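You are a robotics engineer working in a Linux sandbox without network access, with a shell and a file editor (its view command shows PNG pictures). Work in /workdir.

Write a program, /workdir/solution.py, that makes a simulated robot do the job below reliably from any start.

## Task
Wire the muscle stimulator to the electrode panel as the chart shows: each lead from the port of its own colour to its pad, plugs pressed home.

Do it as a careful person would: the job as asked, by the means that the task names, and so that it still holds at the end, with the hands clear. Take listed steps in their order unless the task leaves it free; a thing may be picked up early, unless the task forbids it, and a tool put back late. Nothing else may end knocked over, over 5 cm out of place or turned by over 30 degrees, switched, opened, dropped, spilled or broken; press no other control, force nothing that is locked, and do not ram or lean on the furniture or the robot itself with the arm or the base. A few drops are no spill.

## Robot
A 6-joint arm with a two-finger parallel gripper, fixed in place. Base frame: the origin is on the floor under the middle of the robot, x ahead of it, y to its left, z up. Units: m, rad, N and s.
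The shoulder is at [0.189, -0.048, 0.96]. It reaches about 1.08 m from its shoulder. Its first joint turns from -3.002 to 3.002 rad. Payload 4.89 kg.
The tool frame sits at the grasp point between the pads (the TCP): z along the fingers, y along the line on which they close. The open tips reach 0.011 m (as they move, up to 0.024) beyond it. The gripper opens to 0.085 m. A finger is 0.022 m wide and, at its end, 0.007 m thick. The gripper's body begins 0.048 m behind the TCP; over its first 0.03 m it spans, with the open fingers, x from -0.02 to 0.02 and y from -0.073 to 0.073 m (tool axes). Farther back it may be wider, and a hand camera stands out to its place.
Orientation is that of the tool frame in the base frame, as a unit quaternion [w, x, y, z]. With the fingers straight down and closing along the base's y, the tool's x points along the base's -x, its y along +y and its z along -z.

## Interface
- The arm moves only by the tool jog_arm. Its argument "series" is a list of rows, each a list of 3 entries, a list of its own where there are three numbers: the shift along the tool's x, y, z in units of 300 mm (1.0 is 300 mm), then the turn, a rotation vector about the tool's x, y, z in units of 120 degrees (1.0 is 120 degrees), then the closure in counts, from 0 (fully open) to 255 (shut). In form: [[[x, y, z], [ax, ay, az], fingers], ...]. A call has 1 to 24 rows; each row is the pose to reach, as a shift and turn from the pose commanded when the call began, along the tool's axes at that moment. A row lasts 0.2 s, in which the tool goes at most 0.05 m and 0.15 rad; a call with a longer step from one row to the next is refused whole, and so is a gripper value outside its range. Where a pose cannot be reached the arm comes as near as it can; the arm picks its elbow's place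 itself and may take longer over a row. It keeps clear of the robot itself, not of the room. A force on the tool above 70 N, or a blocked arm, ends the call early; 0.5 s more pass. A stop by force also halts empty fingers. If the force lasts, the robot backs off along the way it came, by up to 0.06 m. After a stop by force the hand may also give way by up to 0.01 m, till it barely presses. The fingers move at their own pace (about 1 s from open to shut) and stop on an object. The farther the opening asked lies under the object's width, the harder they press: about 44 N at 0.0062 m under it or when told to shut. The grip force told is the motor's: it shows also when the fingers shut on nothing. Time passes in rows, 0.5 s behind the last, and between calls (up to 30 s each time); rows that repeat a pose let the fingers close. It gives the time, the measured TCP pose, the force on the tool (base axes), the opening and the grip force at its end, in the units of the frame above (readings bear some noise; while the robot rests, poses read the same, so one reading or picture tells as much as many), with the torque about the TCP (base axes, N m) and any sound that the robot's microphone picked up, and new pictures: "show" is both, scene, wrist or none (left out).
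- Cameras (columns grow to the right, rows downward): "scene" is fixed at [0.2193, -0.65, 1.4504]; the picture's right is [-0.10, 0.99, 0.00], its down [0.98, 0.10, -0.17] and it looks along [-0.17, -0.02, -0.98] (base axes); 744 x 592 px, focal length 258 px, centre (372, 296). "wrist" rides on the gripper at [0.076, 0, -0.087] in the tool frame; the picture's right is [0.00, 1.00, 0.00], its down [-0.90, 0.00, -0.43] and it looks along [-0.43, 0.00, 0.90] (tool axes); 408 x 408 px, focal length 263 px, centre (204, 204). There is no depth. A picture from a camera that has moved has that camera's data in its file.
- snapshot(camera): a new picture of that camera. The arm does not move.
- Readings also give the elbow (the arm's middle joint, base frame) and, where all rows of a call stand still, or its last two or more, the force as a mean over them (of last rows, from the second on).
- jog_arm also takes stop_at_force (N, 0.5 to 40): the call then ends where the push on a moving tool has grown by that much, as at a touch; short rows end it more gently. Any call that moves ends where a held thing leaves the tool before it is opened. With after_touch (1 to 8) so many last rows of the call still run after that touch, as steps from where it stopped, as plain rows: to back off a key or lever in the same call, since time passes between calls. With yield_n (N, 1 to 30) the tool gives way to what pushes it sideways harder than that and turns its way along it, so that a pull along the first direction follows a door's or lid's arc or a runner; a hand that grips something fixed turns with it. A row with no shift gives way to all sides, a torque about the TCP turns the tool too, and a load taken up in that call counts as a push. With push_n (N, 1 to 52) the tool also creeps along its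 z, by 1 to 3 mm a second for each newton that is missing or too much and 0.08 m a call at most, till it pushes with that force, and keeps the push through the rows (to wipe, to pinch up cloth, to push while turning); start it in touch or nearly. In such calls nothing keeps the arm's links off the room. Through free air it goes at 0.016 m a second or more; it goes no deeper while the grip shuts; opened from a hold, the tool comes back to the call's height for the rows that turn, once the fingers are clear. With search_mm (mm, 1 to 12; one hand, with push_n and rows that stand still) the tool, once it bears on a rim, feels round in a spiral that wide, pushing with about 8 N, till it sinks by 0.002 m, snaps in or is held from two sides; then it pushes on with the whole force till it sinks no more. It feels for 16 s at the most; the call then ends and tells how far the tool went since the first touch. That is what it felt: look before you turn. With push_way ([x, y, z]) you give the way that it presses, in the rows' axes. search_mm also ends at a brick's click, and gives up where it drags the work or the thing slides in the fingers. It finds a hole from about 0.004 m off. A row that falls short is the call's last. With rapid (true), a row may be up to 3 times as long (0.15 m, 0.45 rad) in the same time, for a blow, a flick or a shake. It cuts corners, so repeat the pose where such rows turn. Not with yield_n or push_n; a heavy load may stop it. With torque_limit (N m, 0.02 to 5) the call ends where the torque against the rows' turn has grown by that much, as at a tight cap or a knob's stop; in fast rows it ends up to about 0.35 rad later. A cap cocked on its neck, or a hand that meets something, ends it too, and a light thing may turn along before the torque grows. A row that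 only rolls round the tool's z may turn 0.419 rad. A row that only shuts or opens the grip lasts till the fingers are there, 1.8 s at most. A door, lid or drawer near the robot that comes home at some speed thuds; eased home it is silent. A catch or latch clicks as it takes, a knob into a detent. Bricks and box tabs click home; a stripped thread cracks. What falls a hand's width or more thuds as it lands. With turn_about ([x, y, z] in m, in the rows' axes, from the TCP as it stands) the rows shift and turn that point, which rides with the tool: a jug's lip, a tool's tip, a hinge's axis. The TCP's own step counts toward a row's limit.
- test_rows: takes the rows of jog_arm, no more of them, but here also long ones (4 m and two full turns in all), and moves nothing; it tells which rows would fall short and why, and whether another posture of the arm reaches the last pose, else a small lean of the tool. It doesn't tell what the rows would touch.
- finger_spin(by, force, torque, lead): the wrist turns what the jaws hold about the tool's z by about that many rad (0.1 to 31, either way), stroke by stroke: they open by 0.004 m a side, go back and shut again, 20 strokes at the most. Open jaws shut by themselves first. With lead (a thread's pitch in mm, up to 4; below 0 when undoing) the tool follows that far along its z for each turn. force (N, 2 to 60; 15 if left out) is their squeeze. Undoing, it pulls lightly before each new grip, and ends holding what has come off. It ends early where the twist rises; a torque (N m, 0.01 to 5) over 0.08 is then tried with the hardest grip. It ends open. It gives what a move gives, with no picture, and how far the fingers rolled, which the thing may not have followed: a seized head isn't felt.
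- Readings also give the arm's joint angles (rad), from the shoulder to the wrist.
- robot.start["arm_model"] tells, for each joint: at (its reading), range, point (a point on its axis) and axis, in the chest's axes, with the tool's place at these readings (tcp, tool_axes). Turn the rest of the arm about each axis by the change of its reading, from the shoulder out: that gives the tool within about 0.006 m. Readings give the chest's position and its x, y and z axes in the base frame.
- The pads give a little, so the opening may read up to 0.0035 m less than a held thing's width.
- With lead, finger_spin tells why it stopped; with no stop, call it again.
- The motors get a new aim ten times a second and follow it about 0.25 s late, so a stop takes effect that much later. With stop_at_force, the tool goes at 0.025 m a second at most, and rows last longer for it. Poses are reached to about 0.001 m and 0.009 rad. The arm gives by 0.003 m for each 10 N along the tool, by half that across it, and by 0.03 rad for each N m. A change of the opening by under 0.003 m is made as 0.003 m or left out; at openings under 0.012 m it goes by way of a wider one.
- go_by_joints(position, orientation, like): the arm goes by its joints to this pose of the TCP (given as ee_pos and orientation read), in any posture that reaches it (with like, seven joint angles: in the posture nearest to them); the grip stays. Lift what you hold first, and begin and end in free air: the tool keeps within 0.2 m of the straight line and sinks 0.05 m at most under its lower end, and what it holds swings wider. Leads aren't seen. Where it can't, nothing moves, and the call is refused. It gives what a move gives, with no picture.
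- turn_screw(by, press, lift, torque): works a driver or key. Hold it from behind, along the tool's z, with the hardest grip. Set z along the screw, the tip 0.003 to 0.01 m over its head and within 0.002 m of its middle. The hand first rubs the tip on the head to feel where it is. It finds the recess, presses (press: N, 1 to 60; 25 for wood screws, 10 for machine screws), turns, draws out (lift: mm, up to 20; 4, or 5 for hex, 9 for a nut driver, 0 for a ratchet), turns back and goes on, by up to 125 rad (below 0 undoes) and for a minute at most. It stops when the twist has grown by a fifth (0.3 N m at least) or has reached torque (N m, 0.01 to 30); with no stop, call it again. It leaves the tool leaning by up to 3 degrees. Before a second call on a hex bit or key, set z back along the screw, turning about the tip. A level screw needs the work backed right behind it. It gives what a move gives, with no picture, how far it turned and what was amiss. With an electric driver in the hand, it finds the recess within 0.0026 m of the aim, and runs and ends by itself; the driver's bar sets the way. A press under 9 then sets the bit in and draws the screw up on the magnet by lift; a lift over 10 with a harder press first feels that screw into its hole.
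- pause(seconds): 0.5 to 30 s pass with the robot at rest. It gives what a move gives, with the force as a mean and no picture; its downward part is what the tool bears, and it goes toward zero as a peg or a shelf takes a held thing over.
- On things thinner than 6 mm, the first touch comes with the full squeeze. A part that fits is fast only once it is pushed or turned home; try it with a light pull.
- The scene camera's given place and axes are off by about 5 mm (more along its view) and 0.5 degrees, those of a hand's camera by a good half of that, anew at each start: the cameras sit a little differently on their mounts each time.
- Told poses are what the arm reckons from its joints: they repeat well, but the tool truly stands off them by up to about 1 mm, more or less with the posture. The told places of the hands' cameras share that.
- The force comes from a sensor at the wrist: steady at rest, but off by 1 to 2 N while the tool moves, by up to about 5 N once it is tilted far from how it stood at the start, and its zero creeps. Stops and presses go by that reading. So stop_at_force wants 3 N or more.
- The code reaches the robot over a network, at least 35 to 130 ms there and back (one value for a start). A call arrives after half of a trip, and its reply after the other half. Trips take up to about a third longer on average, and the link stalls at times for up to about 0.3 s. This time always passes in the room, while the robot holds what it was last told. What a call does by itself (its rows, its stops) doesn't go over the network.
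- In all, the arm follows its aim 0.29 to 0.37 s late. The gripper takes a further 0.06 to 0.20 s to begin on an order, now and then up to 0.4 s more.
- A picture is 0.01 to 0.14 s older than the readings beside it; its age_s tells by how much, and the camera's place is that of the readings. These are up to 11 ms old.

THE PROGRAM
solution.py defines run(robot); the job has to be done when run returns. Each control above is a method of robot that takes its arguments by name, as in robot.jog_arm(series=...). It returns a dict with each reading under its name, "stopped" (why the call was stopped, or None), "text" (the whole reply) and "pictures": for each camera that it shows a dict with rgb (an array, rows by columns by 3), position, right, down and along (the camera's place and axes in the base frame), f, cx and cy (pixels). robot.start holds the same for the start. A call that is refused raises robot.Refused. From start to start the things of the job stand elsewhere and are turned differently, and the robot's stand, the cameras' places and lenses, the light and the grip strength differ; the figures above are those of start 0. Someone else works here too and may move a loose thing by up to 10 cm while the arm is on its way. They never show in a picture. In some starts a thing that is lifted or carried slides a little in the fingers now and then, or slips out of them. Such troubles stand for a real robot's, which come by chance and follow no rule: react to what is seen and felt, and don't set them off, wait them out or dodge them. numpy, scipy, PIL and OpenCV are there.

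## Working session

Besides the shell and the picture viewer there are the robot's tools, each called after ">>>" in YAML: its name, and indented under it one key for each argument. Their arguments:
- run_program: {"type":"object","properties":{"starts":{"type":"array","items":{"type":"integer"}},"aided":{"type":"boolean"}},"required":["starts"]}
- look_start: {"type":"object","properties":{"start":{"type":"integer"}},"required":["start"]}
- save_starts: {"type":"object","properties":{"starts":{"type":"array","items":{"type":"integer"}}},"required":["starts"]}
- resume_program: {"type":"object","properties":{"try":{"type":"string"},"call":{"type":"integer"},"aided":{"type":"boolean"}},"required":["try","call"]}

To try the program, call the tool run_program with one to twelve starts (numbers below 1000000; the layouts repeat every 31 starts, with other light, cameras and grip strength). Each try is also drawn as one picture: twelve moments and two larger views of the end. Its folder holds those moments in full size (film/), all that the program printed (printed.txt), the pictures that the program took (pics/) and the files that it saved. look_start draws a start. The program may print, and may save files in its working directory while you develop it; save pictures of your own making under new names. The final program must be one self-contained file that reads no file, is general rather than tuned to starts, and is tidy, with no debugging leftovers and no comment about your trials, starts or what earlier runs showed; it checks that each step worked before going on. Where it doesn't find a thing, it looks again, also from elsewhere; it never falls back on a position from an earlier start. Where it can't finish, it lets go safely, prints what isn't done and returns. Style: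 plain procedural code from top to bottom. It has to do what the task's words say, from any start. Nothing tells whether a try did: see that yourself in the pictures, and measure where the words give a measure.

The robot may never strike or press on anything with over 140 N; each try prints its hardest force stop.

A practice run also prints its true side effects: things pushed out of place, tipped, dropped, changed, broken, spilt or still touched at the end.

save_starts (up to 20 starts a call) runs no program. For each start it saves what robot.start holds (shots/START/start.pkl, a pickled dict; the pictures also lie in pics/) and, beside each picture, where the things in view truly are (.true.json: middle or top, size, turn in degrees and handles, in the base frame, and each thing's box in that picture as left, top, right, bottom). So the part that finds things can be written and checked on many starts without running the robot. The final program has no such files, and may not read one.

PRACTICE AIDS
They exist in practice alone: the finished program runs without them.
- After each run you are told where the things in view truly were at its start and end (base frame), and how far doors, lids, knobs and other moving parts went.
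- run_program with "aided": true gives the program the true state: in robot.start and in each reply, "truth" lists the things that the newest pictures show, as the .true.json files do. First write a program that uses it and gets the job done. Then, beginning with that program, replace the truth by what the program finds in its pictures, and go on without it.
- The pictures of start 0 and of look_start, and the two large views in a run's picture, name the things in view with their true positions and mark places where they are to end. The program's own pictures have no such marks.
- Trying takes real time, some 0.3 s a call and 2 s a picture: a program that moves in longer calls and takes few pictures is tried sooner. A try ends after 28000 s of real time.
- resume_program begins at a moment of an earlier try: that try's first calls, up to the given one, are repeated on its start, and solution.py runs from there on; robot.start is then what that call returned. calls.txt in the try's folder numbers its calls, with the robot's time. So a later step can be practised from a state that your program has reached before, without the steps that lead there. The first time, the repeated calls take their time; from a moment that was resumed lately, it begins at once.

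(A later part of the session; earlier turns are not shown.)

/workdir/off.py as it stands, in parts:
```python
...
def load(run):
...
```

```bash
cd /workdir && cat parts/b_boxes* parts/c_plugs*
```

```text
# ---------------------------------------------------------------- the two boxes

def box_points(box, local):
    """Points on a box's top, from its own axes."""
    local = np.asarray(local, float)
    return box.top + local[..., :1] * level(box.yaw) + local[..., 1:2] * level(box.yaw + np.pi / 2)


def face_pattern(kind, cell):
    """How white and how colourful a box's top looks, with a rim of table around it."""
    x, y, _ = np.moveaxis(plane_grid(np.zeros(3), 0.0, kind.half[0] + 0.004, kind.half[1] + 0.004, cell / 3), -1, 0)

    def patch(at_x, at_y, half_x, half_y):
        return (abs(x - at_x) < half_x) & (abs(y - at_y) < half_y)

    face = np.full(x.shape + (2,), (0.4, 0.0), np.float32)
    face[patch(0, 0, *kind.half)] = (1.0, 0.0) if kind is STIMULATOR else (0.2, 0.25)
    if kind is STIMULATOR:
        face[patch(0.07, 0.029, 0.036, 0.01)] = (0.5, 0.1)
        face[patch(-0.048, 0.031, 0.06, 0.004)] = (0.6, 0.0)
    for hole_x, hole_y in kind.holes:
        if kind is STIMULATOR:
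            face[np.hypot(x - hole_x, y - hole_y) < 0.015] = (0.2, 0.45)
            face[patch(hole_x, hole_y - 0.025, 0.004, 0.006)] = (0.6, 0.0)
        else:
            face[patch(hole_x - 0.005, hole_y, 0.031, 0.024)] = (1.0, 0.0)
            face[patch(hole_x - 0.025, hole_y, 0.006, 0.007)] = (0.5, 0.0)
        face[np.hypot(x - hole_x, y - hole_y) < 0.003] = (0.1, 0.0)
    rows, columns = (2 * (n // 6) + 1 for n in x.shape)
    return cv2.resize(face, (columns, rows), interpolation=cv2.INTER_AREA)


def match_box(view, kind, around, span, yaws, cell=0.004):
    """The best match of a box's top on the level of the given point, within the span of it."""
    low, high = view.rgb.min(2), view.rgb.max(2)
    look = cv2.GaussianBlur(np.dstack([low, high - low]), (0, 0), 0.7)
    pattern = face_pattern(kind, cell)
    rows, columns = pattern.shape[:2]
    best = SimpleNamespace(kind=kind, score=-1.0, top=around, yaw=yaws[0])
    for yaw in yaws:
        grid = plane_grid(around, yaw, span + columns // 2 * cell, span + rows // 2 * cell, cell)
        values, seen = sample(view, look, grid)
        if not seen.any():
            continue
        values[~seen] = values[seen].mean(0)
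        scores = cv2.matchTemplate(values, pattern, cv2.TM_CCOEFF_NORMED)
        share = cv2.blur(seen.astype(np.float32), (columns, rows))[rows // 2:, columns // 2:]
        scores[share[:scores.shape[0], :scores.shape[1]] < 0.5] = -1
        _, score, _, (column, row) = cv2.minMaxLoc(scores)
        if score > best.score:
            best = SimpleNamespace(kind=kind, score=score, top=grid[row + rows // 2, column + columns // 2], yaw=yaw)
    return best


def find_holes(view, box):
    """The pixels of the open sockets that lie where the box is believed to have them, by their numbers."""
    found = {}
    for number, hole in enumerate(box_points(box, box.kind.holes)):
        grid = plane_grid(hole, box.yaw, 0.013, 0.013, 0.0005)
        values, seen = sample(view, view.rgb, grid)
        if not seen[10:-10, 10:-10].all():
            continue
        middle = np.median(values[seen], axis=0)
        shade = values @ middle / (middle @ middle)
        spot = cv2.GaussianBlur(shade, (0, 0), 3)[14:-14, 14:-14]
        row, column = np.add(np.unravel_index(spot.argmin(), spot.shape), 14)
        distance = np.linalg.norm(grid - grid[row, column], axis=-1)
        ring = shade[(distance > 0.0058) & (distance < 0.0075)]
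        bright, dark = np.median(ring), spot.min()
        if dark > 0.8 * bright or np.percentile(ring, 5) < bright - 0.4 * (bright - dark):
            continue
        weight = np.clip(bright - 0.25 * (bright - dark) - shade, 0, None) * (distance < 0.0055)
        found[number] = project(view, (grid * weight[..., None]).sum((0, 1)) / weight.sum())
    return found


def locate_box(view, guess, span, turn):
    """The box near a guess, placed by its sockets; None where the picture does not show it."""
    box = match_box(view, guess.kind, guess.top, span, guess.yaw + np.arange(-turn, turn + 0.01, 0.06))
    box = match_box(view, box.kind, box.top, 0.008, box.yaw + np.arange(-0.06, 0.07, 0.015), 0.002)
    if box.score < 0.45:
        return None
    box.holes = find_holes(view, box)
    if box.holes:
        seen = on_plane(view, list(box.holes.values()), box.top[2]) @ [1, 1j, 0]
        drawn = box.kind.holes[list(box.holes)] @ [1, 1j]
        if len(box.holes) > 1:
            box.yaw = np.angle(((seen - seen.mean()) * np.conj(drawn - drawn.mean())).sum())
        middle = seen.mean() - drawn.mean() * np.exp(1j * box.yaw)
        box.top = np.array([middle.real, middle.imag, box.top[2]])
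    return box


def search_boxes():
    """Sweep the camera round the robot, and yield both boxes whenever it has seen one of them better."""
    start = bearing(here()[:3] - ARM_BASE)
    found = {}
    for reach, swing in itertools.product((0.58, 0.4), (0.0, -0.6, 0.6, -1.2, 1.2, -1.8, 1.8, -2.4, 2.4)):
        pose = np.r_[ARM_BASE + reach * level(start + swing) + 0.2 * UP, start + swing + np.pi, 0.0]
        if arm_posture(pose) is None:
            continue
        now = here()
        pans = np.linspace(bearing(now[:3] - ARM_BASE), start + swing, 5)[1:]
        if not move(np.r_[now[:2], max(now[2], pose[2] - 0.05), now[3:]],
                    *[np.r_[ARM_BASE + reach * level(pan) + 0.2 * UP, pan + np.pi, 0.0] for pan in pans]):
            continue
        view, better = snapshot(), False
        for kind in (STIMULATOR, PANEL):
            ahead = pose[:3] + 0.15 * level(start + swing)
            yaws = np.arange(0, 2 * np.pi, 0.13)
            box = max((match_box(view, kind, np.r_[ahead[:2], height + kind.height], 0.45, yaws, 0.006)
                       for height in (0.68, 0.74, 0.8)), key=lambda b: b.score)
            box = max((match_box(view, kind, on_plane(view, project(view, box.top), box.top[2] + rise), 0.012,
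                                 box.yaw + flip + np.arange(-0.1, 0.11, 0.025), 0.002)
                       for rise in np.arange(-0.03, 0.031, 0.01) for flip in (0, np.pi)), key=lambda b: b.score)
            log("scan", kind.name, round(box.score, 2), box.top.round(3), round(box.yaw, 2))
            if box.score > (found[kind.name].score - 0.03 if kind.name in found else 0.58):
                found[kind.name], better = box, True
        if better and len(found) == 2 and np.linalg.norm(found["stimulator"].top - found["panel"].top) < 0.5:
            yield [found["stimulator"], found["panel"]]


def fit_mount(sightings):
    """The camera's mount, the table's height and the boxes' places that best explain the sockets seen."""
    def unpack(x):
        return [SimpleNamespace(kind=box.kind, top=np.r_[x[7 + 3 * k:9 + 3 * k], x[6] + box.kind.height],
                                yaw=x[9 + 3 * k]) for k, box in enumerate(S.boxes)]

    def misses(x):
        boxes = unpack(x)
        pixels = [project(view, box_points(boxes[k], boxes[k].kind.holes[list(holes)]), x[:6])
                  - np.array(list(holes.values())) for k, view, holes in sightings]
        return np.r_[np.concatenate(pixels).ravel(), x[:3] * 0.5 / 0.003, x[3:6] * 0.5 / 0.005]

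    first = np.r_[S.mount, S.boxes[1].top[2] - PANEL.height, np.ravel([[*b.top[:2], b.yaw] for b in S.boxes])]
    fit = optimize.least_squares(misses, first, x_scale=0.001, loss="soft_l1", f_scale=0.7)
    return fit.x[:6], fit.x[6], unpack(fit.x), np.sqrt(np.mean(fit.fun[:-6] ** 2))


def set_bench():
    """The middle of the two boxes on the table, and the way from there towards the robot's side."""
    first, second = S.boxes
    S.middle = np.r_[(first.top + second.top)[:2] / 2, S.table]
    along = np.angle(np.exp(2j * np.array([first.yaw, second.yaw, bearing(second.top - first.top)])).sum()) / 2
    S.front = min((along + np.pi / 2, along - np.pi / 2), key=lambda way: level(way) @ (S.middle - ARM_BASE))


def bench(right, ahead, up=0.0):
    """A point to the right of and in front of the boxes' middle."""
    return S.middle + right * level(S.front + np.pi / 2) + ahead * level(S.front) + up * UP


def socket(k, number):
    return box_points(S.boxes[k], S.boxes[k].kind.holes[number])


def sockets_of(colour):
    """A lead's port and pad, each as (box, number)."""
    return [(0, colour), (1, S.pads[colour])]


def free_sockets(colour):
    return [where for where in sockets_of(colour) if where not in S.filled]


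def calibrate():
    """Look at the sockets from several sides, to learn the camera's mount, the table and the five colours."""
    for _ in range(2):
        sightings = []
        for k, (turn, slant) in itertools.product((0, 1), ((0.0, 0.0), (-0.8, 0.45), (0.8, 0.45))):
            view = look(S.boxes[k].top, 0.28, S.front + turn, slant)
            box = view and locate_box(view, S.boxes[k], 0.12, 0.5)
            if box and len(box.holes) >= 4:
                S.boxes[k] = box
                sightings.append((k, view, box.holes))
        if len(sightings) >= 4 and {k for k, _, _ in sightings} == {0, 1}:
            mount, table, boxes, miss = fit_mount(sightings)
            log("mount", mount, table, miss)
            if miss < 0.4:
                S.mount, S.table, S.boxes = mount, table, boxes
                set_bench()
                discs = np.array([socket(0, number) + circle(0.009) for number in range(5)])
                shades = np.concatenate([sample(view, tint(view), discs)[0] for k, view, _ in sightings if k == 0], 1)
                S.palette = np.median(shades, axis=1) @ [1, 1j]
                return True
    return False


def find_bench():
    for S.boxes in search_boxes():
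        S.table = max(box.top[2] - box.kind.height for box in S.boxes)
        set_bench()
        if calibrate():
            return
    raise GiveUp("the stimulator and the panel were not found")


# ---------------------------------------------------------------- colours and the chart

def tint(view):
    """Each pixel's place on the colour wheel, with the light's cast taken out."""
    if not hasattr(view, "tint"):
        rgb = cv2.GaussianBlur(view.rgb, (0, 0), 0.6)
        for limit in (0.3, 0.12):
            high, low = rgb.max(2), rgb.min(2)
            grey = rgb[(high - low < limit * high) & (high > 45) & (low < 240)]
            if len(grey) > 500:
                rgb = rgb / np.median(grey / grey.mean(1, keepdims=True), axis=0)
        wheel = np.array([[1, 0], [-0.5, 0.866], [-0.5, -0.866]], np.float32)
        view.tint = rgb @ wheel / (rgb.max(2, keepdims=True) + 10)
    return view.tint


def colour_shares(shades):
    """How fully each pixel has each port's colour, from 0 to 1."""
    ratio = (shades @ [1, 1j])[..., None] / S.palette
    off = abs(np.angle(ratio))
    return (np.minimum(abs(ratio), 1) * (off <= np.minimum(off.min(-1, keepdims=True), 0.35))).astype(np.float32)


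def chart_dots(view):
    """The pixels of the five coloured dots in the chart's drawing of the panel, or None."""
    shades = tint(view) @ [1, 1j]
    shares = colour_shares(tint(view))
    teal = (abs(shades) > 0.2) & (abs(wrap(np.angle(shades) - np.radians(190))) < 0.35)
    for outline in cv2.findContours(teal.astype(np.uint8), cv2.RETR_EXTERNAL, cv2.CHAIN_APPROX_SIMPLE)[0]:
        drawing = cv2.fillConvexPoly(np.zeros(teal.shape, np.uint8), cv2.convexHull(outline), 1)
        if drawing.sum() < 1500:
            continue
        dots = [ndimage.binary_opening((shares[..., colour] > 0.6) & (drawing > 0), iterations=2)
                for colour in range(5)]
        if all(0.008 < dot.sum() / drawing.sum() < 0.06 and ndimage.label(dot)[1] == 1 for dot in dots):
            return np.array([ndimage.center_of_mass(dot)[::-1] for dot in dots])
    return None


def read_chart():
    """The pad of each colour."""
    for right, distance in ((0.05, 0.42), (0.2, 0.42), (-0.12, 0.42), (0.05, 0.55), (0.35, 0.5), (-0.3, 0.5)):
        view = look(bench(right, -0.16, 0.13), distance, S.front, 0.9)
        dots = chart_dots(view) if view else None
        if dots is None:
            continue
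        rays = np.c_[(dots - view.centre) / view.f, np.ones(5)] @ camera(view)[1].T
        drawn = np.c_[rays @ level(S.front + np.pi / 2), rays[:, 2]] / (rays @ -level(S.front))[:, None]
        drawn, holes = [(points - points.mean(0)) / points.std(0) for points in (drawn, PANEL.holes)]
        misses = spatial.distance.cdist(drawn, holes)
        colours, pads = optimize.linear_sum_assignment(misses)
        if misses[colours, pads].max() < 0.75:
            return pads.tolist()
    raise GiveUp("the chart could not be read")


# ---------------------------------------------------------------- plugs and leads in the pictures

def plug_axes(plug):
    """Columns: towards the pin, across, and the third way."""
    return Rotation.from_euler("ZYX", [plug.yaw, -plug.rise, plug.roll]).as_matrix()


def table_map(views, centre, half_x, half_y):
    """The loose colours on the table from above in millimetre cells, each from the nearest camera that sees it."""
    grid = plane_grid(np.r_[centre[:2], S.table + PLUG_HALF], S.front + np.pi / 2, half_x, half_y, 0.001)
    shares, nearest = np.zeros(grid.shape[:2] + (5,), np.float32), np.full(grid.shape[:2], np.inf)
    bare = np.zeros(grid.shape[:2], bool)
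    for view in views:
        shades, seen = sample(view, tint(view), grid)
        distance = np.where(seen, np.linalg.norm(grid - camera(view)[0], axis=-1), np.inf)
        nearer = distance < nearest
        shares[nearer], bare[nearer] = colour_shares(shades[nearer]), np.linalg.norm(shades[nearer], axis=-1) < 0.2
        nearest = np.minimum(nearest, distance)
        for colour in range(5):
            fixed = np.zeros(view.rgb.shape[:2], np.uint8)
            rims = [socket(0, colour) + circle(0.017)]
            rims += [socket(*where) + np.vstack([circle(0.011), circle(0.011) + 0.04 * UP])
                     for where in sockets_of(colour) if where in S.filled]
            for rim in rims:
                cv2.fillConvexPoly(fixed, cv2.convexHull(np.round(project(view, rim)).astype(np.int32)), 1)
            shares[nearer & (sample(view, fixed, grid)[0] > 0), colour] = 0
    return SimpleNamespace(grid=grid, shares=shares, bare=bare, views=views)


def cell_of(chart, points):
    """Row and column of points on a table map."""
    offset = (np.asarray(points) - chart.grid[0, 0]) / 0.001
    return np.stack([offset @ unit(chart.grid[1, 0] - chart.grid[0, 0]),
                     offset @ unit(chart.grid[0, 1] - chart.grid[0, 0])])


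def spot_plugs(chart, colour):
    """Plug-shaped patches of a colour with a lead at one end, the likeliest first."""
    share = chart.shares[..., colour]
    blob = cv2.GaussianBlur(share, (0, 0), 4.5)
    peaks = (blob == cv2.dilate(blob, np.ones((25, 25)))) & (blob > 0.5) & (blob > cv2.blur(share, (45, 45)) + 0.25)
    share = cv2.GaussianBlur(share, (0, 0), 0.8)
    yaws = np.arange(0, 2 * np.pi, 0.1)
    starts = np.array(list(itertools.product(np.arange(-8, 9, 2.0), (-1.5, 0.0, 1.5)))) @ [1, 1j]

    def under(peak, alongs, acrosses):
        offsets = np.add.outer(np.asarray(alongs), 1j * np.asarray(acrosses))
        spots = (starts[:, None, None] + offsets) * np.exp(1j * yaws)[:, None, None, None]
        return ndimage.map_coordinates(share, [peak[0] + spots.imag, peak[1] + spots.real], order=1)

    plugs = []
    for peak in np.argwhere(peaks):
        body = under(peak, range(-12, 13, 3), (-4.5, 0, 4.5)).mean((2, 3))
        sides = under(peak, range(-12, 13, 4), (-13, 13)).mean((2, 3))
        ahead = under(peak, (20, 23, 26), (-4, 0, 4)).mean((2, 3))
        shoulders = under(peak, (-21, -25), (-9, 9)).mean((2, 3))
        tail = under(peak, range(-34, -17, 4), (-3, -1.5, 0, 1.5, 3)).max(3).mean(2)
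        scores = body - sides - 0.7 * ahead - 0.7 * shoulders + 0.4 * tail
        turn, start = np.unravel_index(scores.argmax(), scores.shape)
        yaw = yaws[turn] + bearing(chart.grid[0, 1] - chart.grid[0, 0])
        centre = chart.grid[tuple(peak)] + 0.001 * (starts[start].real * level(yaw)
                                                    + starts[start].imag * level(yaw + np.pi / 2))
        if scores.max() > 0.7 and (centre - S.middle) @ level(S.front) > -0.11:
            plugs.append(SimpleNamespace(colour=colour, centre=centre, yaw=yaw, rise=0.0, roll=0.0,
                                         score=scores.max()))
    plugs.sort(key=lambda plug: -plug.score)
    return [plug for k, plug in enumerate(plugs)
            if all(np.linalg.norm(plug.centre - other.centre) > 0.02 for other in plugs[:k])]


def outline_patch(view, colour, centre, R, margin, past_fingers=True):
    """The pixels about a plug that can tell where its outline is, with their share of its colour."""
    ends = project(view, centre + np.outer([BODY_HALF + 0.002, -BODY_HALF - 0.003], R[:, 0]))
    scale = view.f / np.linalg.norm(centre - camera(view)[0])
    near = np.zeros(view.rgb.shape[:2], np.uint8)
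    cv2.line(near, *[tuple(int(c) for c in end.round()) for end in ends], 1, int(2 * scale * (PLUG_HALF + margin)))
    rows, columns = np.nonzero(near * unhidden(view) if past_fingers else near)
    shares = colour_shares(tint(view)[rows, columns])
    own = shares[:, colour]
    usable = (shares.max(1) < 0.4) | (own > 0)
    full = max(0.5, np.percentile(own, 85)) if len(own) else 1.0
    return view, np.c_[columns, rows][usable].astype(float), np.minimum(own[usable] / full, 1)


def outline_misses(patch, centre, R, swell):
    """How far the outline of a plug in this pose is from the colours of a patch, pixel by pixel."""
    view, pixels, share = patch
    corners = np.array(list(itertools.product((-1, 1), repeat=3))) * (np.array([BODY_HALF, PLUG_HALF, PLUG_HALF]) - 0.001)
    scale = view.f / ((centre - camera(view)[0]) @ camera(view)[1][:, 2])
    drawn = project(view, centre + corners @ R.T)
    hull = drawn[cv2.convexHull(drawn.astype(np.float32), returnPoints=False)[:, 0]]
    edges = np.roll(hull, -1, axis=0) - hull
    normals = np.c_[edges[:, 1], -edges[:, 0]] / np.linalg.norm(edges, axis=1, keepdims=True).clip(1e-6)
    body = (pixels @ normals.T - (hull * normals).sum(1)).max(1) - 0.001 * scale
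    root, end = project(view, centre - np.outer([BODY_HALF, BODY_HALF + 0.025], R[:, 0]))
    part = np.clip((pixels - root) @ (end - root) / ((end - root) @ (end - root) + 1e-6), 0, 1)
    radius = np.interp(part, [0.0, 0.3, 0.5], [0.0036, 0.003, LEAD_RADIUS])
    collar = np.linalg.norm(pixels - root - part[:, None] * (end - root), axis=1) - radius * scale
    return 0.5 - 0.5 * np.tanh((np.minimum(body, collar) - swell) / 1.3) - share


def fit_plug(plug, views):
    """The pose of a loose plug that fits its outlines in the views; its misfit is near 0 if all agree."""
    def build(x):
        height = floor + PLUG_HALF + BODY_HALF * abs(np.sin(x[4])) + x[2]
        return SimpleNamespace(colour=plug.colour, centre=np.r_[x[:2], height], yaw=x[3], rise=x[4], roll=x[5])

    def misses(x):
        posed = build(x)
        lying = [x[2] / 0.004, x[4] / 0.15, x[5] / 0.2, (x[6] - 0.5) / 0.5]
        return np.concatenate([outline_misses(patch, posed.centre, plug_axes(posed), x[6]) for patch in patches]
                              + [0.4 * np.array(lying)])

    floor = ground(plug.centre)
    x = np.r_[plug.centre[:2], max(plug.centre[2] - floor - PLUG_HALF, 0.001), plug.yaw, plug.rise, plug.roll, 0.5]
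    for margin in (0.009, 0.005):
        patches = [outline_patch(view, plug.colour, build(x).centre, plug_axes(build(x)), margin) for view in views]
        patches = [patch for patch in patches if len(patch[2]) > 60]
        fit = optimize.least_squares(misses, x, x_scale=[0.001] * 3 + [0.1] * 3 + [0.5], loss="soft_l1", f_scale=0.3,
                                     bounds=([-np.inf, -np.inf, 0] + [-np.inf] * 4, np.inf), max_nfev=25)
        x = fit.x
    fitted = build(x)
    fitted.misfit = np.sqrt(np.mean(fit.fun[:-4] ** 2)) if patches else 1.0
    return fitted


def measure_plug(plug, views):
    """A spotted plug's pose in space: first its height along the nearest camera's ray, then the full fit."""
    def body(centre):
        return centre + plane_grid(np.zeros(3), plug.yaw, 0.012, 0.004, 0.004)

    views = sorted((view for view in views if sample(view, tint(view), body(plug.centre))[1].all()),
                   key=lambda view: np.linalg.norm(camera(view)[0] - plug.centre))[:3]
    if not views:
        return None
    places = [on_plane(views[0], project(views[0], plug.centre), S.table + PLUG_HALF + lift)
              for lift in np.arange(0, 0.07, 0.004)]
    covered = [sum(colour_shares(sample(view, tint(view), body(place))[0])[..., plug.colour].mean() for view in views)
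               - 2 * (place[2] - S.table) for place in places]
    plug.centre = places[int(np.argmax(covered))]
    return fit_plug(plug, views)


def slide_along(patch, centre, R):
    """How far along its axis a plug stands from where it is believed to be, and the misfit there."""
    slides = np.arange(-0.012, 0.0121, 0.0005)
    misses = [np.mean(outline_misses(patch, centre + slide * R[:, 0], R, 0.3) ** 2) for slide in slides]
    return slides[np.argmin(misses)], np.sqrt(min(misses))


def follow_lead(chart, plug):
    """Points along the lead that leaves a plug, each with the bearing back towards the plug."""
    share = cv2.GaussianBlur(chart.shares[..., plug.colour], (0, 0), 1.2)
    point, way, spots = plug.centre - (BODY_HALF + COLLAR_LENGTH) * level(plug.yaw), plug.yaw, []
    view = min(chart.views, key=lambda view: np.linalg.norm(camera(view)[0] - point))
    for _ in range(12):
        ways = way + np.linspace(-0.5, 0.5, 21)
        steps = point - np.multiply.outer([0.006, 0.012], [level(way) for way in ways])
        found = ndimage.map_coordinates(share, cell_of(chart, steps), order=1).mean(0)
        if found.max() < 0.25:
            break
        way, point = ways[found.argmax()], steps[1, found.argmax()]
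        spots.append((on_plane(view, project(view, np.r_[point[:2], chart.grid[0, 0, 2]]), S.table + LEAD_RADIUS), way))
    return spots


def covered_length(chart, ends):
    """For how many millimetres the lead between two plugs is hidden under other loose leads."""
    colour = ends[0].colour
    loose = [other for other in range(5) if other != colour and len(free_sockets(other)) == 2]
    own, foreign = chart.shares[..., colour], chart.shares[..., loose].sum(-1)
    cost = np.where(foreign > 0.4, 1.0, np.where(own > 0.35, 0.0, 0.3)) + 1e-4
    cost[(chart.shares.sum(-1) > 0.4) & (foreign + own < 0.4)] = 0.01
    usable = cv2.dilate((chart.shares.sum(-1) > 0.3).astype(np.uint8), np.ones((5, 5))) > 0
    index = np.cumsum(usable).reshape(usable.shape) - 1
    links = [(index[a][both], index[b][both], (cost[a][both] + cost[b][both]) / 2)
             for a, b in ((np.s_[1:], np.s_[:-1]), (np.s_[:, 1:], np.s_[:, :-1])) for both in [usable[a] & usable[b]]]
    first, second, weights = (np.concatenate(column) for column in zip(*links))
    graph = sparse.csr_matrix((weights, (first, second)), shape=(usable.sum(),) * 2)
    cells = cell_of(chart, [plug.centre + 0.01 * level(plug.yaw) for plug in ends]).round().astype(int)
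    source, target = index[tuple(np.clip(cells, 0, np.array(usable.shape)[:, None] - 1))]
    return min(dijkstra(graph, directed=False, indices=source)[target], 20.0)
```

```bash
cd /workdir && cat parts/d_room*; cat res.py lg.sh tr.py sh.py; ls runs
```

```text
# ---------------------------------------------------------------- keeping clear

def between(start, end, count):
    return np.linspace(np.asarray(start, float), np.asarray(end, float), count)


def hand_balls(gap):
    """Balls (x, y, z, radius) in the tool's frame that cover the hand; the fingers' have no radius."""
    key = round(gap, 3)
    if key not in S.hands:
        points = []
        for block in hand_blocks(key):
            for face in np.split(block, 2):
                points += [between(a, b, int(np.linalg.norm(a - b) / 0.006) + 2)[1:]
                           for a, b in zip(face, np.roll(face, 1, axis=0))]
            points.append(sum(np.split(block, 2)) / 2)
        points = np.vstack(points)
        S.hands[key] = np.vstack([np.c_[points, np.zeros(len(points))],
                                  between([0, 0, -0.115, 0.04], [0, 0, -0.27, 0.044], 7),
                                  between([0.045, 0, -0.117, 0.008], [0.081, 0, -0.098, 0.019], 3),
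                                  between([-0.042, 0, -0.096, 0.02], [-0.042, 0, -0.11, 0.02], 2)])
    return S.hands[key]


def body_balls(pose, gap):
    """Balls that cover the hand, the wrist and the forearm; None out of reach."""
    arm = arm_posture(pose)
    if arm is None:
        return None
    hand = hand_balls(gap)
    links = np.vstack([between(arm.wrist, arm.knuckle, 4), between(arm.knuckle, arm.knuckle - 0.15 * arm.side, 5),
                       between(arm.knuckle - 0.127 * arm.side, arm.elbow, 10)])
    return np.vstack([np.c_[pose[:3] + hand[:, :3] @ axes(pose).T, hand[:, 3]], np.c_[links, np.full(len(links), 0.05)]])


def block_distance(points, centre, R, half):
    outside = abs((points - centre) @ R) - half
    return np.linalg.norm(np.maximum(outside, 0), axis=-1) + np.minimum(outside.max(-1), 0)


def box_distance(points):
    return np.min([block_distance(points, box.top - box.kind.height * UP, Rotation.from_rotvec(box.yaw * UP).as_matrix(),
                                  [*box.kind.half, box.kind.height]) for box in S.boxes], axis=0)


def ground(point):
    """The height of what a thing at this point would lie on."""
    tops = [box.top[2] for box in S.boxes if point[2] > box.top[2] - 0.01
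            and (abs([(point - box.top) @ level(box.yaw + turn) for turn in (0, np.pi / 2)] / np.array(box.kind.half)) < 1).all()]
    return max(tops, default=S.table)


def hard_room(balls, plugs=()):
    """The least distance from the balls to the boxes, the charts behind them, and plugs; the table counts too."""
    points, radii = balls[:, :3], balls[:, 3]
    height = points[:, 2] - S.table
    corners = np.vstack([box_points(box, np.multiply(box.kind.half, [[1, 1], [-1, 1], [1, -1], [-1, -1]]))
                         for box in S.boxes])
    charts = points @ level(S.front) - (corners @ level(S.front)).min() + 0.45 * height + 0.025
    distances = [box_distance(points), np.maximum(charts, height - 0.33), np.where(radii > 0, height - 0.005, height + 0.01)]
    distances += [block_distance(points, socket(*where) + 0.02 * UP, np.eye(3), [0.008, 0.008, 0.02]) for where in S.filled]
    distances += [block_distance(points, plug.centre, plug_axes(plug), [BODY_HALF + 0.004, PLUG_HALF, PLUG_HALF])
                  for plug in plugs]
    return (np.min(distances, axis=0) - radii).min()


def arches():
    """Points about where the leads that are plugged in stand in the air."""
    points = []
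    for colour in range(len(S.pads)):
        ends = [socket(*where) + 0.038 * UP for where in sockets_of(colour) if where in S.filled]
        if len(ends) == 2:
            height = np.sqrt(max(0.2 * LEAD_LENGTH ** 2 - np.sum((ends[1] - ends[0]) ** 2) / 4, 0.002))
            turn = np.linspace(0, np.pi, 30)[:, None]
            points.append(ends[0] + (ends[1] - ends[0]) * (1 - np.cos(turn)) / 2 + height * np.sin(turn) * UP)
        elif ends:
            points.append(between(ends[0], ends[0] + 0.08 * UP, 6))
    return np.vstack(points) if points else np.zeros((0, 3))


def brushing(balls):
    """How much the balls crowd the standing leads."""
    points = arches()
    room = (spatial.distance.cdist(points, balls[:, :3]) - balls[:, 3]).min(1)
    return np.square(np.clip(1 - room / 0.035, 0, 2)).sum()


def hazard(poses, gap, hold=None):
    """The price of a way: for brushing leads, straining the held one, and nearing hard things."""
    prices = []
    for pose in poses:
        balls = body_balls(pose, gap)
        if balls is None:
            return np.inf
        strain = 0.0
        if hold:
            pin, body, collar = (pose[:3] + axes(pose) @ held_point(hold, along) for along in (0.022, 0.006, -0.024))
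            balls = np.vstack([balls, np.r_[pin, 0.002], np.r_[body, 0.009]])
            if hold.anchor:
                strain = np.linalg.norm(collar - socket(*hold.anchor) - 0.038 * UP) - (LEAD_LENGTH - 0.07)
        prices.append(brushing(balls) + 20000 * max(0.0, 0.003 - hard_room(balls)) + 300 * max(0.0, strain))
    return max(prices) + 0.1 * sum(prices) + 0.01 * len(poses)


def best_way(start, end, gap, hold=None):
    """The stops of the least hazardous of a few ways, with its price."""
    best = np.inf, [end]
    for rise, out in ((0, 0), (0.04, 0), (0.02, 0.06), (0.1, 0), (0.06, 0.12), (0.2, 0), (0.16, 0.12)):
        height = max(min(start[2], end[2]) + rise, min(max(start[2], end[2]), S.table + 0.14 + rise))
        stops = [shifted(pose, max(0.0, height - pose[2]) * UP + out * level(S.front)) for pose in (start, end)]
        stops = stops + [end] if rise else [end]
        price = hazard(route(start, *stops), gap, hold)
        best = min(best, (price, stops), key=lambda way: way[0])
        if best[0] < 1.0:
            break
    return best


def travel(end):
    """Go to a pose with the hand empty; False if there is no way or the arm was stopped."""
    price, stops = best_way(here(), end, S.reading["finger_gap"])
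    if price > 1: log("travel", round(price, 1), len(stops))
    return price < 200 and move(*stops)


def look(target, distance, heading, slant=0.0):
    """A picture of the target from about there, or None."""
    for more, turn in itertools.product((0.0, 0.15, 0.3, 0.45), (0.0, 0.3, -0.3)):
        pose = viewpoint(target, distance, heading + turn, slant + more)
        if hazard([pose], S.reading["finger_gap"]) < 3 and travel(pose):
            return snapshot()
    return None
import sys,glob,pickle,re,numpy as np
for d in sorted(glob.glob('/workdir/runs/%s_*'%sys.argv[1]),key=lambda d:int(d.split('start')[-1])):
    L=open(d+'/log.txt').read().splitlines()
    print(d.split('/')[-1], L[-1], '| run-ups', ' '.join(m.group(1) for l in L for m in [re.search(r'run-up (\S+)',l)] if m))
    for l in L:
        if re.search(r'FAILED|STOPPED|GONE|BLOCKED|AFRESH|MOVED|NO CHOICE|shift|pinch|place|Error|FILLED [0-9]$|PRINT (?!chart)|pushed \S+ False|probe [^0]|probe 0 [^0]|pull|STRUCK|travel [0-9][0-9]',l): print('   ',l[:150])
        m=re.search(r'check \S+ \S+ (\S+) (\S+)',l)
        if m and (abs(float(m.group(1)))>0.0041 or float(m.group(2))>0.25): print('   ',l)
#!/bin/bash
# usage: lg.sh run  (short log)
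grep -v -e '] plug ' -e '] option' -e '] lead ' -e '] box [01] ' -e '] refit' -e '] seat' -e '] touch' -e '] scan' /workdir/runs/$1/log.txt | cut -c1-${2:-150}
from off import *
import sys
run,a,b,col=sys.argv[1],int(sys.argv[2]),int(sys.argv[3]),sys.argv[4]
calls,V=load(run)
for i in range(a,b+1):
    n,k,r=calls[i]
    if 'ee_pos' in r: S.reading=r
    elif i>a: pass
    place,R=tool(); ts=[t for t in r.get('truth',[]) if col+' plug' in t['name']]
    t=min(ts,key=lambda t:np.linalg.norm(np.array(t['centre'])-place)) if ts else None
    print(i,n[:4],{x:(y if x!='series' else len(y)) for x,y in k.items() if x not in('push_way','camera')},here().round(3),'F',r.get('force'),'gap',r.get('finger_gap'),t and (t['centre'],t.get('tilt'),((np.array(t['centre'])-place)@R*1000).round(0)),[l for l in r['text'].splitlines() if l.startswith('heard')],(r.get('stopped') or '')[:50])
from off import *
import sys
calls,V=load(sys.argv[1]); cols=int(sys.argv[2]); sc=float(sys.argv[3])
ims=[]
for a in sys.argv[4:]:
    i=min(V,key=lambda k:abs(k-int(a))); im=np.clip(255*(V[i].rgb/255)**0.7,0,255).astype(np.uint8).copy(); cv2.putText(im,str(i),(4,14),0,.5,(255,255,255),1); ims.append(im)
show(ims,cols,sc)
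003_start16
004_start16
005_start28
006_start28
007_start0
007_start24
007_start5
008_start28
009_start0
010_start0
010_start24
011_start0
011_start10
011_start28
011_start5
012_start0
013_start0
013_start1
013_start10
013_start2
```

```bash
cd /workdir && cat off.py; ./lg.sh 013_start0 170 | sed -n 1,140p
```

```text
import pickle, numpy as np, importlib, cv2, glob
from PIL import Image
from types import SimpleNamespace
import src
from src import *
np.set_printoptions(suppress=True, precision=4, linewidth=200)
src.log=lambda *a: print('  ',*a)
def load(run):
    calls=pickle.load(open(f'/workdir/runs/{run}/calls.pkl','rb'))
    S.joint_range = np.delete(np.array(calls[0][2]["arm_model"]["range"], float), 2, axis=0)
    S.mount=np.zeros(6); views={}
    class R:
        def snapshot(s,camera): return s.r
    S.robot=R()
    for i,(n,k,r) in enumerate(calls):
        if 'ee_pos' in r: S.reading=r
        if n=='snapshot' and 'wrist' in r['pictures']:
            S.robot.r=r; v=snapshot(); v.truth=r.get('truth'); v.i=i; views[i]=v
    return calls,views
def show(ims,cols=4,scale=1,out='v/a.png'):
    ims=[np.clip(i if i.ndim==3 else np.dstack([i]*3),0,255).astype(np.uint8) for i in ims]
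    ims=[cv2.resize(i,None,fx=scale,fy=scale,interpolation=cv2.INTER_CUBIC if scale>1 else cv2.INTER_AREA) for i in ims]
    h=max(i.shape[0] for i in ims);w=max(i.shape[1] for i in ims);rows=-(-len(ims)//cols)
    o=np.zeros((rows*h,min(cols,len(ims))*w,3),np.uint8)
    for k,i in enumerate(ims): o[k//cols*h:k//cols*h+i.shape[0],k%cols*w:k%cols*w+i.shape[1]]=i
    Image.fromarray(o).save('/workdir/'+out)
[18] mount [-0.0019 -0.0009  0.0002 -0.0015  0.0013  0.0018] 0.7393383211165929 0.10061482396698722
[20] PRINT chart: port 1 to pad D, port 2 to pad C, port 3 to pad A, port 4 to pad E, port 5 to pad B
[29] CHOICE 4 (0, 4) (0.785, (0.027), 0.0, 0.0052, (1.5))
[38] gap 0.0136 43.5 [-0.9, -1.3, 0.7]
[39] approach -6.5 turn 0.0 run-up 0.0 2
[42] hover [0.0001 0.0003 0.    ] slide 0.001 0.17 [-0.006   0.      0.0268]
[45] probe 0 0 0.0073 [0.5, -0.1, 8.5]
[46] pushed 0.0005 True [-2.4, 4.4, 17.6] 0.0136
[54] CHOICE 4 (1, 1) (0.785, (0.03), -0.1, 0.0052, (3.0))
[63] gap 0.0136 43.7 [1.6, -0.3, -0.8]
[64] approach 0.3 turn 0.0 run-up 0.0 2
[67] hover [-0.0004  0.      0.    ] slide 0.0 0.15 [-0.0051  0.      0.027 ]
[70] probe 0 0 0.0094 [-0.6, 3.9, 13.1]
[73] probe 3 0 0.0099 [-0.3, 5.5, 13.3]
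[76] probe -3 0 0.0095 [-2.3, 5.0, 14.1]
[79] probe 0 2.5 0.0097 [-0.5, 2.7, 13.0]
[82] probe 0 -2.5 0.0095 [-0.5, 4.1, 14.4]
[85] probe 6 0 0.0072 [-0.6, 3.9, 9.3]
[88] probe -6 0 0.0095 [-0.3, 3.2, 13.5]
[91] probe 9 0 0.0068 [0.6, 3.8, 12.6]
[94] probe -9 0 0.0091 [-0.5, 3.5, 14.3]
[97] FAILED
[111] CHOICE 4 (1, 1) (0.785, (0.027), 0.0, 0.0052, (1.5))
[120] gap 0.0139 43.8 [1.0, -0.4, -0.3]
[121] approach 0.3 turn 0.0 run-up 0.0 2
[124] hover [-0.0004  0.0001  0.    ] slide 0.0005 0.15 [-0.0051  0.      0.0264]
[127] probe 0 0 0.0095 [-0.2, 4.1, 13.1]
[130] probe 3 0 0.0072 [-3.3, 6.5, 9.4]
[133] probe -3 0 0.0096 [-0.4, 3.9, 13.2]
[136] probe 0 2.5 0.0099 [0.7, 4.7, 13.4]
[139] probe 0 -2.5 0.0098 [-0.3, 4.4, 14.4]
[142] probe 6 0 0.0066 [2.4, 3.0, 10.4]
[145] probe -6 0 0.0092 [-2.6, 4.3, 13.6]
[148] probe 9 0 0.0096 [0.2, 5.0, 13.3]
[151] probe -9 0 0.0091 [0.0, 4.3, 13.4]
[154] FAILED
[168] CHOICE 4 (1, 1) (0.785, (0.021), 0.0, 0.0052, (2.1))
[168] shift namespace(lean=0.01, gap=(0.027000000000000003), skew=3.141592653589793, lift=0.0052, price=(1.5000000000000018))
[168] pinch 1.1 [ 0.413  -0.6764  0.7665  7.4747  0.3   ]
[175] pinched [ 0.0005  0.0002  0.0002 -0.0042 -0.0016] 0.0024
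[176] place [-0.0878  0.0612 -0.0001  0.1443  0.    ]
[189] CHOICE 4 (1, 1) (0.785, (0.03), 0.1, 0.0052, (3.0))
[199] gap 0.0051 0.0 [2.5, 2.1, 1.5]
[201] FAILED
[211] CHOICE 4 (1, 1) (0.785, (0.03), -0.1, 0.0052, (3.8))
[221] gap 0.0139 43.6 [1.8, 1.3, 0.6]
[222] approach 0.5 turn 0.0 run-up 0.0 2
[226] hover [-0.0001  0.0002  0.    ] slide 0.001 0.29 [-0.0055  0.      0.0265]
[226] FAILED
[241] CHOICE 4 (1, 1) (0.785, (0.027), 0.0, 0.0052, (2.4))
[241] shift namespace(lean=0.01, gap=(0.027), skew=0.0, lift=0.0052, price=(1.5))
[241] pinch 0.0 [ 0.4095 -0.6761  0.7643  1.9939  0.    ]
[248] pinched [ 0.0001  0.0001  0.0038 -0.0045  0.0006] 0.002
[249] place [-0.0403  0.0296 -0.0048  0.      0.    ]
[256] check (0, 4) 0.001 0.16
[258] FILLED 1
[258] real time 400 cpu 31
```

```bash
cd /workdir && python3 tr.py 013_start0 189 202 orange; python3 - <<'E'
from off import *
calls,V=load('013_start0')
print(calls[199][2]['text']); print(calls[198][2]['text'])
E
python3 sh.py 013_start0 3 1.3 188 192 195 203 206 210
```

```text
189 snap {} [ 0.448 -0.639  0.953  3.152 -0.53 ] F None gap None ([0.337, -0.667, 0.747], 89, array([200., -27., 122.])) [] 
190 jog_ {'series': 1} [ 0.409 -0.297  0.968  3.147  0.226] F [-0.3, -0.9, -1.2] gap 0.0309 ([0.54, -0.442, 0.799], 1, array([-165., -146.,  135.])) [] 
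191 jog_ {'series': 20} [ 0.368 -0.489  0.905  0.822  0.532] F [-0.1, 0.3, 1.5] gap 0.0309 ([0.54, -0.442, 0.799], 1, array([ 77.,  93., 169.])) [] 
192 jog_ {'series': 18} [ 0.333 -0.653  0.849 -1.158  0.785] F [1.9, 0.8, -0.4] gap 0.0309 ([0.337, -0.667, 0.747], 89, array([-62.,   2.,  83.])) [] 
193 snap {} [ 0.333 -0.653  0.849 -1.158  0.785] F None gap None ([0.337, -0.667, 0.747], 89, array([-62.,   2.,  83.])) [] 
194 jog_ {'series': 2} [ 0.332 -0.651  0.815 -1.155  0.849] F [1.8, 1.4, 0.6] gap 0.0309 ([0.337, -0.667, 0.747], 89, array([-40.,   2.,  57.])) [] 
195 jog_ {'series': 2, 'stop_at_force': 6} [ 0.332 -0.652  0.787 -1.155  0.856] F [1.6, 0.3, 1.0] gap 0.0309 ([0.337, -0.667, 0.747], 89, array([-20.,   1.,  38.])) [] 
196 snap {} [ 0.332 -0.652  0.787 -1.155  0.856] F None gap None ([0.337, -0.667, 0.747], 89, array([-20.,   1.,  38.])) [] 
197 jog_ {'series': 2} [ 0.332 -0.652  0.786 -1.163  0.846] F [0.9, 0.2, 0.0] gap 0.0309 ([0.337, -0.667, 0.747], 89, array([-19.,   1.,  38.])) [] 
198 jog_ {'series': 2, 'stop_at_force': 6} [ 0.332 -0.651  0.768 -1.163  0.846] F [1.7, 0.8, 0.2] gap 0.0309 ([0.337, -0.667, 0.747], 89, array([-5.,  1., 27.])) [] 
199 jog_ {'series': 1} [ 0.339 -0.647  0.795 -1.113  0.947] F [2.5, 2.1, 1.5] gap 0.0051 ([0.434, -0.722, 0.76], 90, array([ 35., -51., 110.])) [] stopped in row 1: the force on the tool passed its
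200 jog_ {'series': 1} [ 0.34  -0.647  0.796 -1.114  0.942] F [1.8, 0.8, -0.1] gap 0.0299 ([0.434, -0.722, 0.76], 90, array([ 34., -51., 110.])) [] 
201 jog_ {'series': 3} [ 0.34  -0.647  0.876 -1.113  0.943] F [1.4, 0.9, -0.6] gap 0.0299 ([0.434, -0.722, 0.76], 90, array([-30., -51., 156.])) [] 
202 jog_ {'series': 1} [ 0.34  -0.647  0.876 -1.113  0.943] F [1.5, 1.1, -0.8] gap 0.0853 ([0.434, -0.722, 0.76], 90, array([-30., -51., 156.])) [] 
clock: 330.9
ee_pos: [0.3393, -0.6466, 0.7946]
orientation: [0.232, 0.753, -0.475, 0.393]
force: [2.5, 2.1, 1.5]
mean force: [-5.57, 14.96, 11.17]
moment: [0.03, 0.33, -0.43]
finger_gap: 0.0051
grip_force: 0.0
joint angles: [-1.456, 0.871, 0.0, 2.0, 3.786, 1.279, 2.955]
elbow: [0.1039, -0.322, 1.234]
joints allow a turn about the tool's z of: [0.0, -5.934]
chest position: [-0.0001, 0.0004, 0.9601]
chest axes: [[1.0, 0.0, 0.0], [0.0, 1.0, -0.0005], [0.0, 0.0005, 1.0]]
stops so far: 1, the hardest at 94 N
stopped in row 1: the force on the tool passed its limit at 94 N (the readings are from after the stop); the commanded pose is now the measured one
clock: 329.6
ee_pos: [0.3319, -0.6512, 0.7685]
orientation: [0.227, 0.762, -0.5, 0.342]
force: [1.7, 0.8, 0.2]
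moment: [-0.02, 0.23, -0.26]
finger_gap: 0.0309
grip_force: 0.1
joint angles: [-1.436, 0.88, 0.0, 1.972, 3.681, 1.367, 2.955]
elbow: [0.111, -0.324, 1.2312]
joints allow a turn about the tool's z of: [0.0, -5.934]
chest position: [-0.0001, 0.0, 0.9601]
chest axes: [[1.0, 0.0, 0.0], [0.0, 1.0, 0.0], [0.0, 0.0, 1.0]]
```

View /workdir/v/a.png

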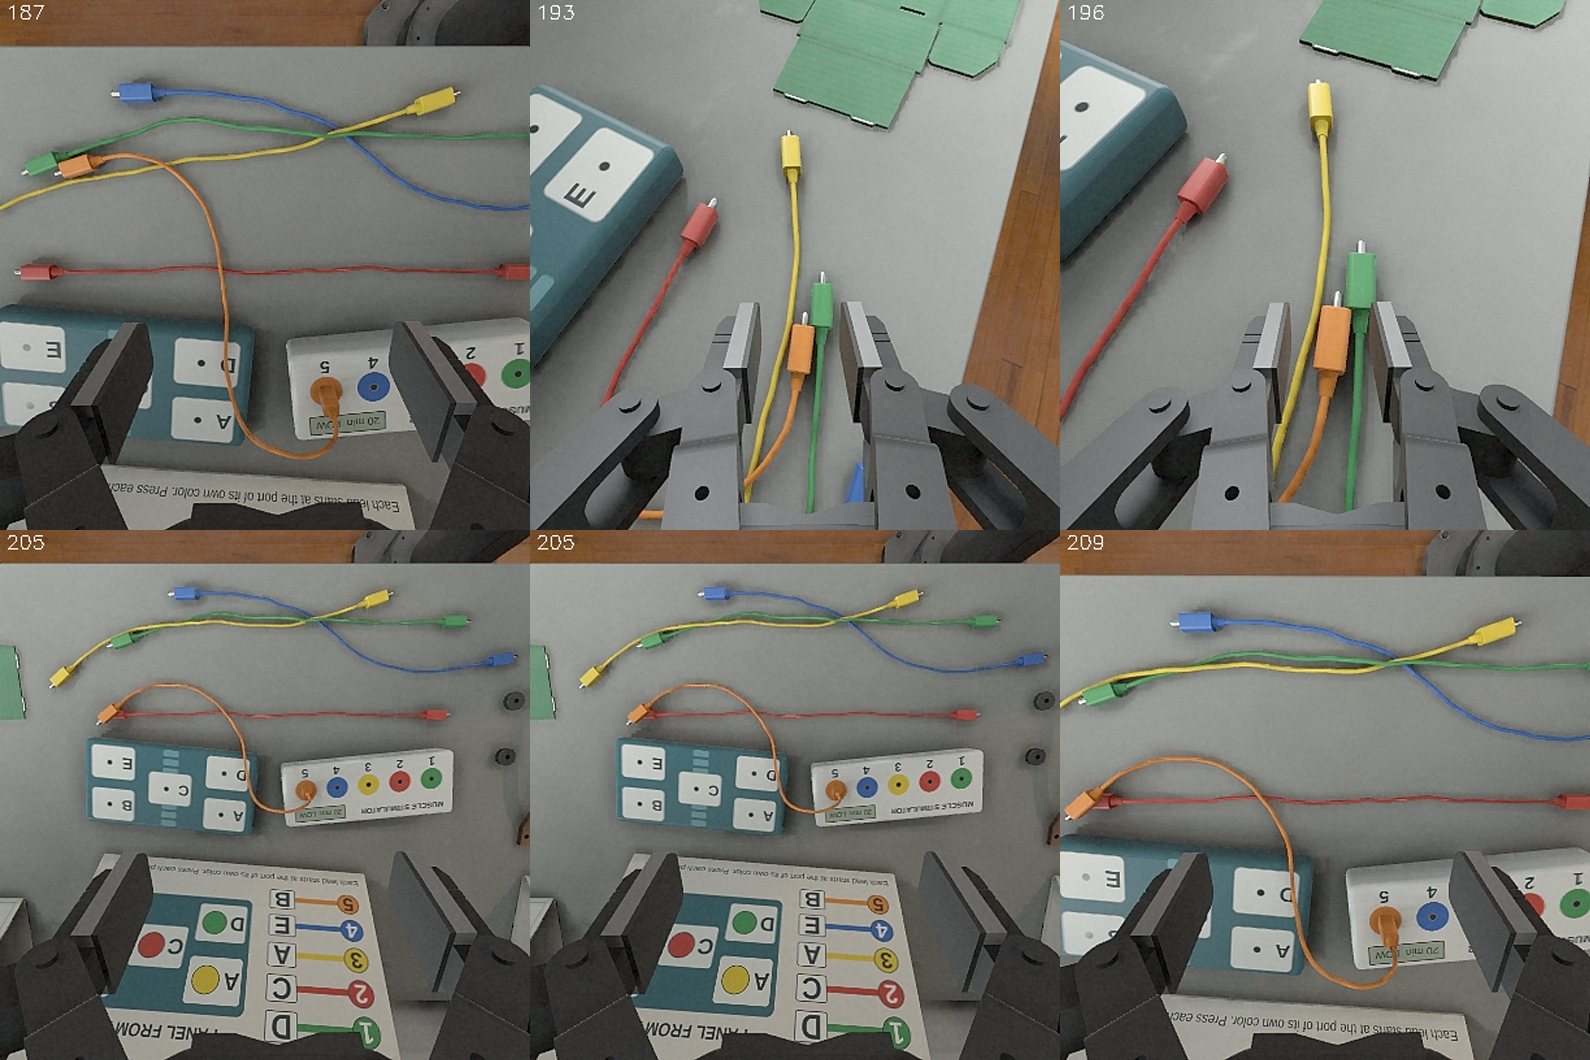

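```bash
cd /workdir && ./lg.sh 013_start10 150 | sed -n 1,140p; ls runs/013_start10 runs/013_start10/film
```

```text
[14] mount [-0.0006 -0.0034 -0.004   0.003  -0.0013 -0.0012] 0.7397690106923939 0.09261588957429161
[16] PRINT chart: port 1 to pad D, port 2 to pad C, port 3 to pad A, port 4 to pad E, port 5 to pad B
[25] CHOICE 4 (0, 4) None
[25] shift namespace(lean=0.35, gap=(0.03296007992385184), skew=0.2, lift=0.0022, price=(8.057380020017465))
[34] gap 0.0136 27.8 [0.9, -0.5, 0.4]
[35] place [ 0.0308  0.0188 -0.0012  0.      0.    ]
[48] CHOICE 4 (0, 4) (0.785, (0.027), 0.0, 0.0022, (0.0))
[57] gap 0.0136 27.6 [1.0, -1.2, 0.1]
[58] approach -6.5 turn 0.0 run-up 0.0 2
[61] hover [-0.0004 -0.0001  0.    ] slide 0.0 0.12 [-0.0034  0.      0.0245]
[64] probe 0 0 0.0102 [-2.6, -0.6, 14.6]
[67] probe 3 0 0.0057 [-2.9, -1.0, 9.7]
[68] pushed -0.0006 True [-4.7, 2.4, 22.3] 0.0136
[76] CHOICE 4 (1, 1) (0.785, (0.027), 0.0, 0.0052, (1.5))
[85] gap 0.0136 27.6 [-1.7, 0.2, 1.1]
[86] approach 0.3 turn 0.0 run-up 0.0 2
[89] hover [-0.0004 -0.0002  0.    ] slide 0.0015 0.12 [-0.0058  0.      0.0266]
[92] probe 0 0 0.0069 [-1.8, -0.7, 11.1]
[93] pushed 0.0 True [-3.3, 3.1, 20.7] 0.0136
[105] CHOICE 2 (0, 2) (0.785, (0.027), 0.0, 0.0022, (0.0))
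[117] gap 0.0136 27.6 [1.5, -1.1, 0.1]
[118] approach -6.5 turn 0.0 run-up 0.0 2
[121] hover [-0.0004  0.0002  0.    ] slide 0.0005 0.13 [-0.0039  0.      0.0245]
[124] probe 0 0 0.0055 [-4.7, 0.0, 9.5]
[125] pushed 0.0002 True [-7.5, 1.0, 24.5] 0.0136
[133] CHOICE 2 (1, 0) (0.7, (0.027), 0.0, 0.0052, (2.6))
[144] gap 0.0136 28.2 [-0.4, 1.6, 0.8]
[145] approach 7.0 turn 0.2 run-up 0.0 2
[147] hover False slide 0.002 0.12 [-0.0033  0.      0.0273]
[150] probe 0 0 0.0059 [-1.4, -1.8, 11.4]
[151] pushed -0.0015 False [-2.2, -0.2, 17.6] 0.0136
[153] pull [-0.3, -1.9, -3.0]
[156] AFRESH 0.014
[169] CHOICE 1 (0, 1) (0.785, (0.027), 0.0, 0.0022, (0.0))
[180] gap 0.0136 27.7 [1.3, -1.6, -0.3]
[181] approach -5.4 turn 0.0 run-up 0.0 2
[184] hover [-0.0002  0.0004  0.    ] slide 0.0005 0.18 [-0.0031  0.      0.0252]
[187] probe 0 0 0.0058 [-2.2, -0.4, 9.9]
[188] pushed 0.0006 False [-3.8, -0.2, 20.9] 0.0136
[190] pull [-1.9, -3.9, -1.1]
[192] FAILED
[206] CHOICE 3 (0, 3) (0.785, (0.027), 0.0, 0.0022, (0.0))
[206] travel 3.1 3
[209] travel 3.0 3
[217] gap 0.0136 28.0 [1.8, -0.4, -0.2]
[218] approach -3.8 turn 0.0 run-up 0.0 2
[221] hover [-0.0005  0.      0.    ] slide 0.0005 0.11 [-0.004   0.      0.0245]
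[224] probe 0 0 0.0052 [-4.9, -0.1, 9.4]
[225] pushed -0.0001 True [-7.3, 1.5, 24.4] 0.0136
[233] CHOICE 3 (1, 4) (0.785, (0.027), 0.0, 0.0022, (0.0))
[244] gap 0.0136 28.0 [-1.0, 1.7, 0.2]
[245] approach 0.2 turn 0.0 run-up 0.0 2
[247] hover [-0.0004 -0.0004  0.    ] slide 0.0015 0.12 [-0.0038  0.      0.0251]
[250] probe 0 0 0.0064 [-3.5, -0.5, 9.9]
[251] pushed 0.0004 True [-5.5, 2.6, 22.7] 0.0136
[263] CHOICE 1 (0, 1) (0.785, (0.027), 0.0, 0.0022, (0.0))
[274] gap 0.0136 28.2 [1.0, -0.9, -0.3]
[275] approach -5.4 turn 0.0 run-up 0.0 2
[278] hover [-0.0001  0.      0.    ] slide 0.0 0.18 [-0.0036  0.      0.0244]
[281] probe 0 0 0.0089 [-2.9, -0.4, 14.8]
[284] probe 3 0 0.0051 [-5.3, 0.1, 10.0]
[285] pushed -0.0002 True [-7.5, -0.4, 22.2] 0.0136
[293] CHOICE 1 (1, 2) (0.7, (0.027), 0.0, 0.0022, (1.8))
[296] travel 2.6 3
[305] gap 0.0136 27.5 [-0.4, 1.1, 0.5]
[306] approach 16.9 turn -0.2 run-up 0.005 2
[309] hover [-0.0002  0.0001  0.    ] slide 0.0015 0.12 [-0.0029  0.      0.0246]
[311] swept [-0.0016 -0.0076  0.0004 -0.0036  0.0024] [-0.7, -1.2, -1.2] None
[313] probe 0 0 0.0063 [-4.4, -0.2, 9.4]
[314] pushed 0.0008 True [-3.9, 3.2, 21.9] 0.0136
[326] CHOICE 0 (0, 0) (0.785, (0.027), 0.0, 0.0022, (0.0))
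[338] gap 0.0136 27.6 [2.1, -0.7, -0.2]
[339] approach -5.5 turn 0.0 run-up 0.0 2
[342] hover [-0.0001  0.0002  0.    ] slide 0.0005 0.12 [-0.0039  0.      0.0242]
[345] probe 0 0 0.0053 [-2.8, -0.1, 10.1]
[346] pushed -0.0001 True [-4.2, 0.8, 22.5] 0.0136
[354] CHOICE 0 (1, 3) (0.785, (0.027), 0.0, 0.0022, (0.2))
[354] travel 1.4 3
[365] gap 0.0136 28.1 [-0.8, 2.0, 0.7]
[366] approach 1.5 turn 0.0 run-up 0.015 2
[368] hover False slide 0.0015 0.14 [-0.0039  0.      0.0249]
[370] swept [-0.0001 -0.0083  0.      0.0007 -0.004 ] [-0.2, -0.9, -0.8] None
[372] probe 0 0 0.0068 [-4.1, -1.0, 8.6]
[373] pushed 0.0012 True [-2.6, 2.0, 20.9] 0.0136
[379] check (0, 0) 0.002 0.18
[379] check (0, 1) 0.0025 0.15
[379] check (0, 2) 0.0035 0.2
[379] check (0, 3) 0.002 0.12
[379] check (0, 4) 0.0015 0.23
[381] check (1, 3) -0.0015 0.21
[381] check (1, 2) 0.0015 0.12
[381] check (1, 0) -0.0005 0.15
[381] check (1, 4) -0.0005 0.17
[381] check (1, 1) 0.0015 0.18
[381] FILLED 10
[381] real time 553 cpu 44
runs/013_start10:
__pycache__
calls.pkl
calls.txt
film
film.png
log.txt
pics
printed.txt
solution.py
src_used.py
states.pkl

runs/013_start10/film:
00_0s.png
01_28s.png
02_56s.png
03_92s.png
04_119s.png
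05_154s.png
06_195s.png
07_245s.png
08_304s.png
09_425s.png
10_531s.png
11_622s.png
```

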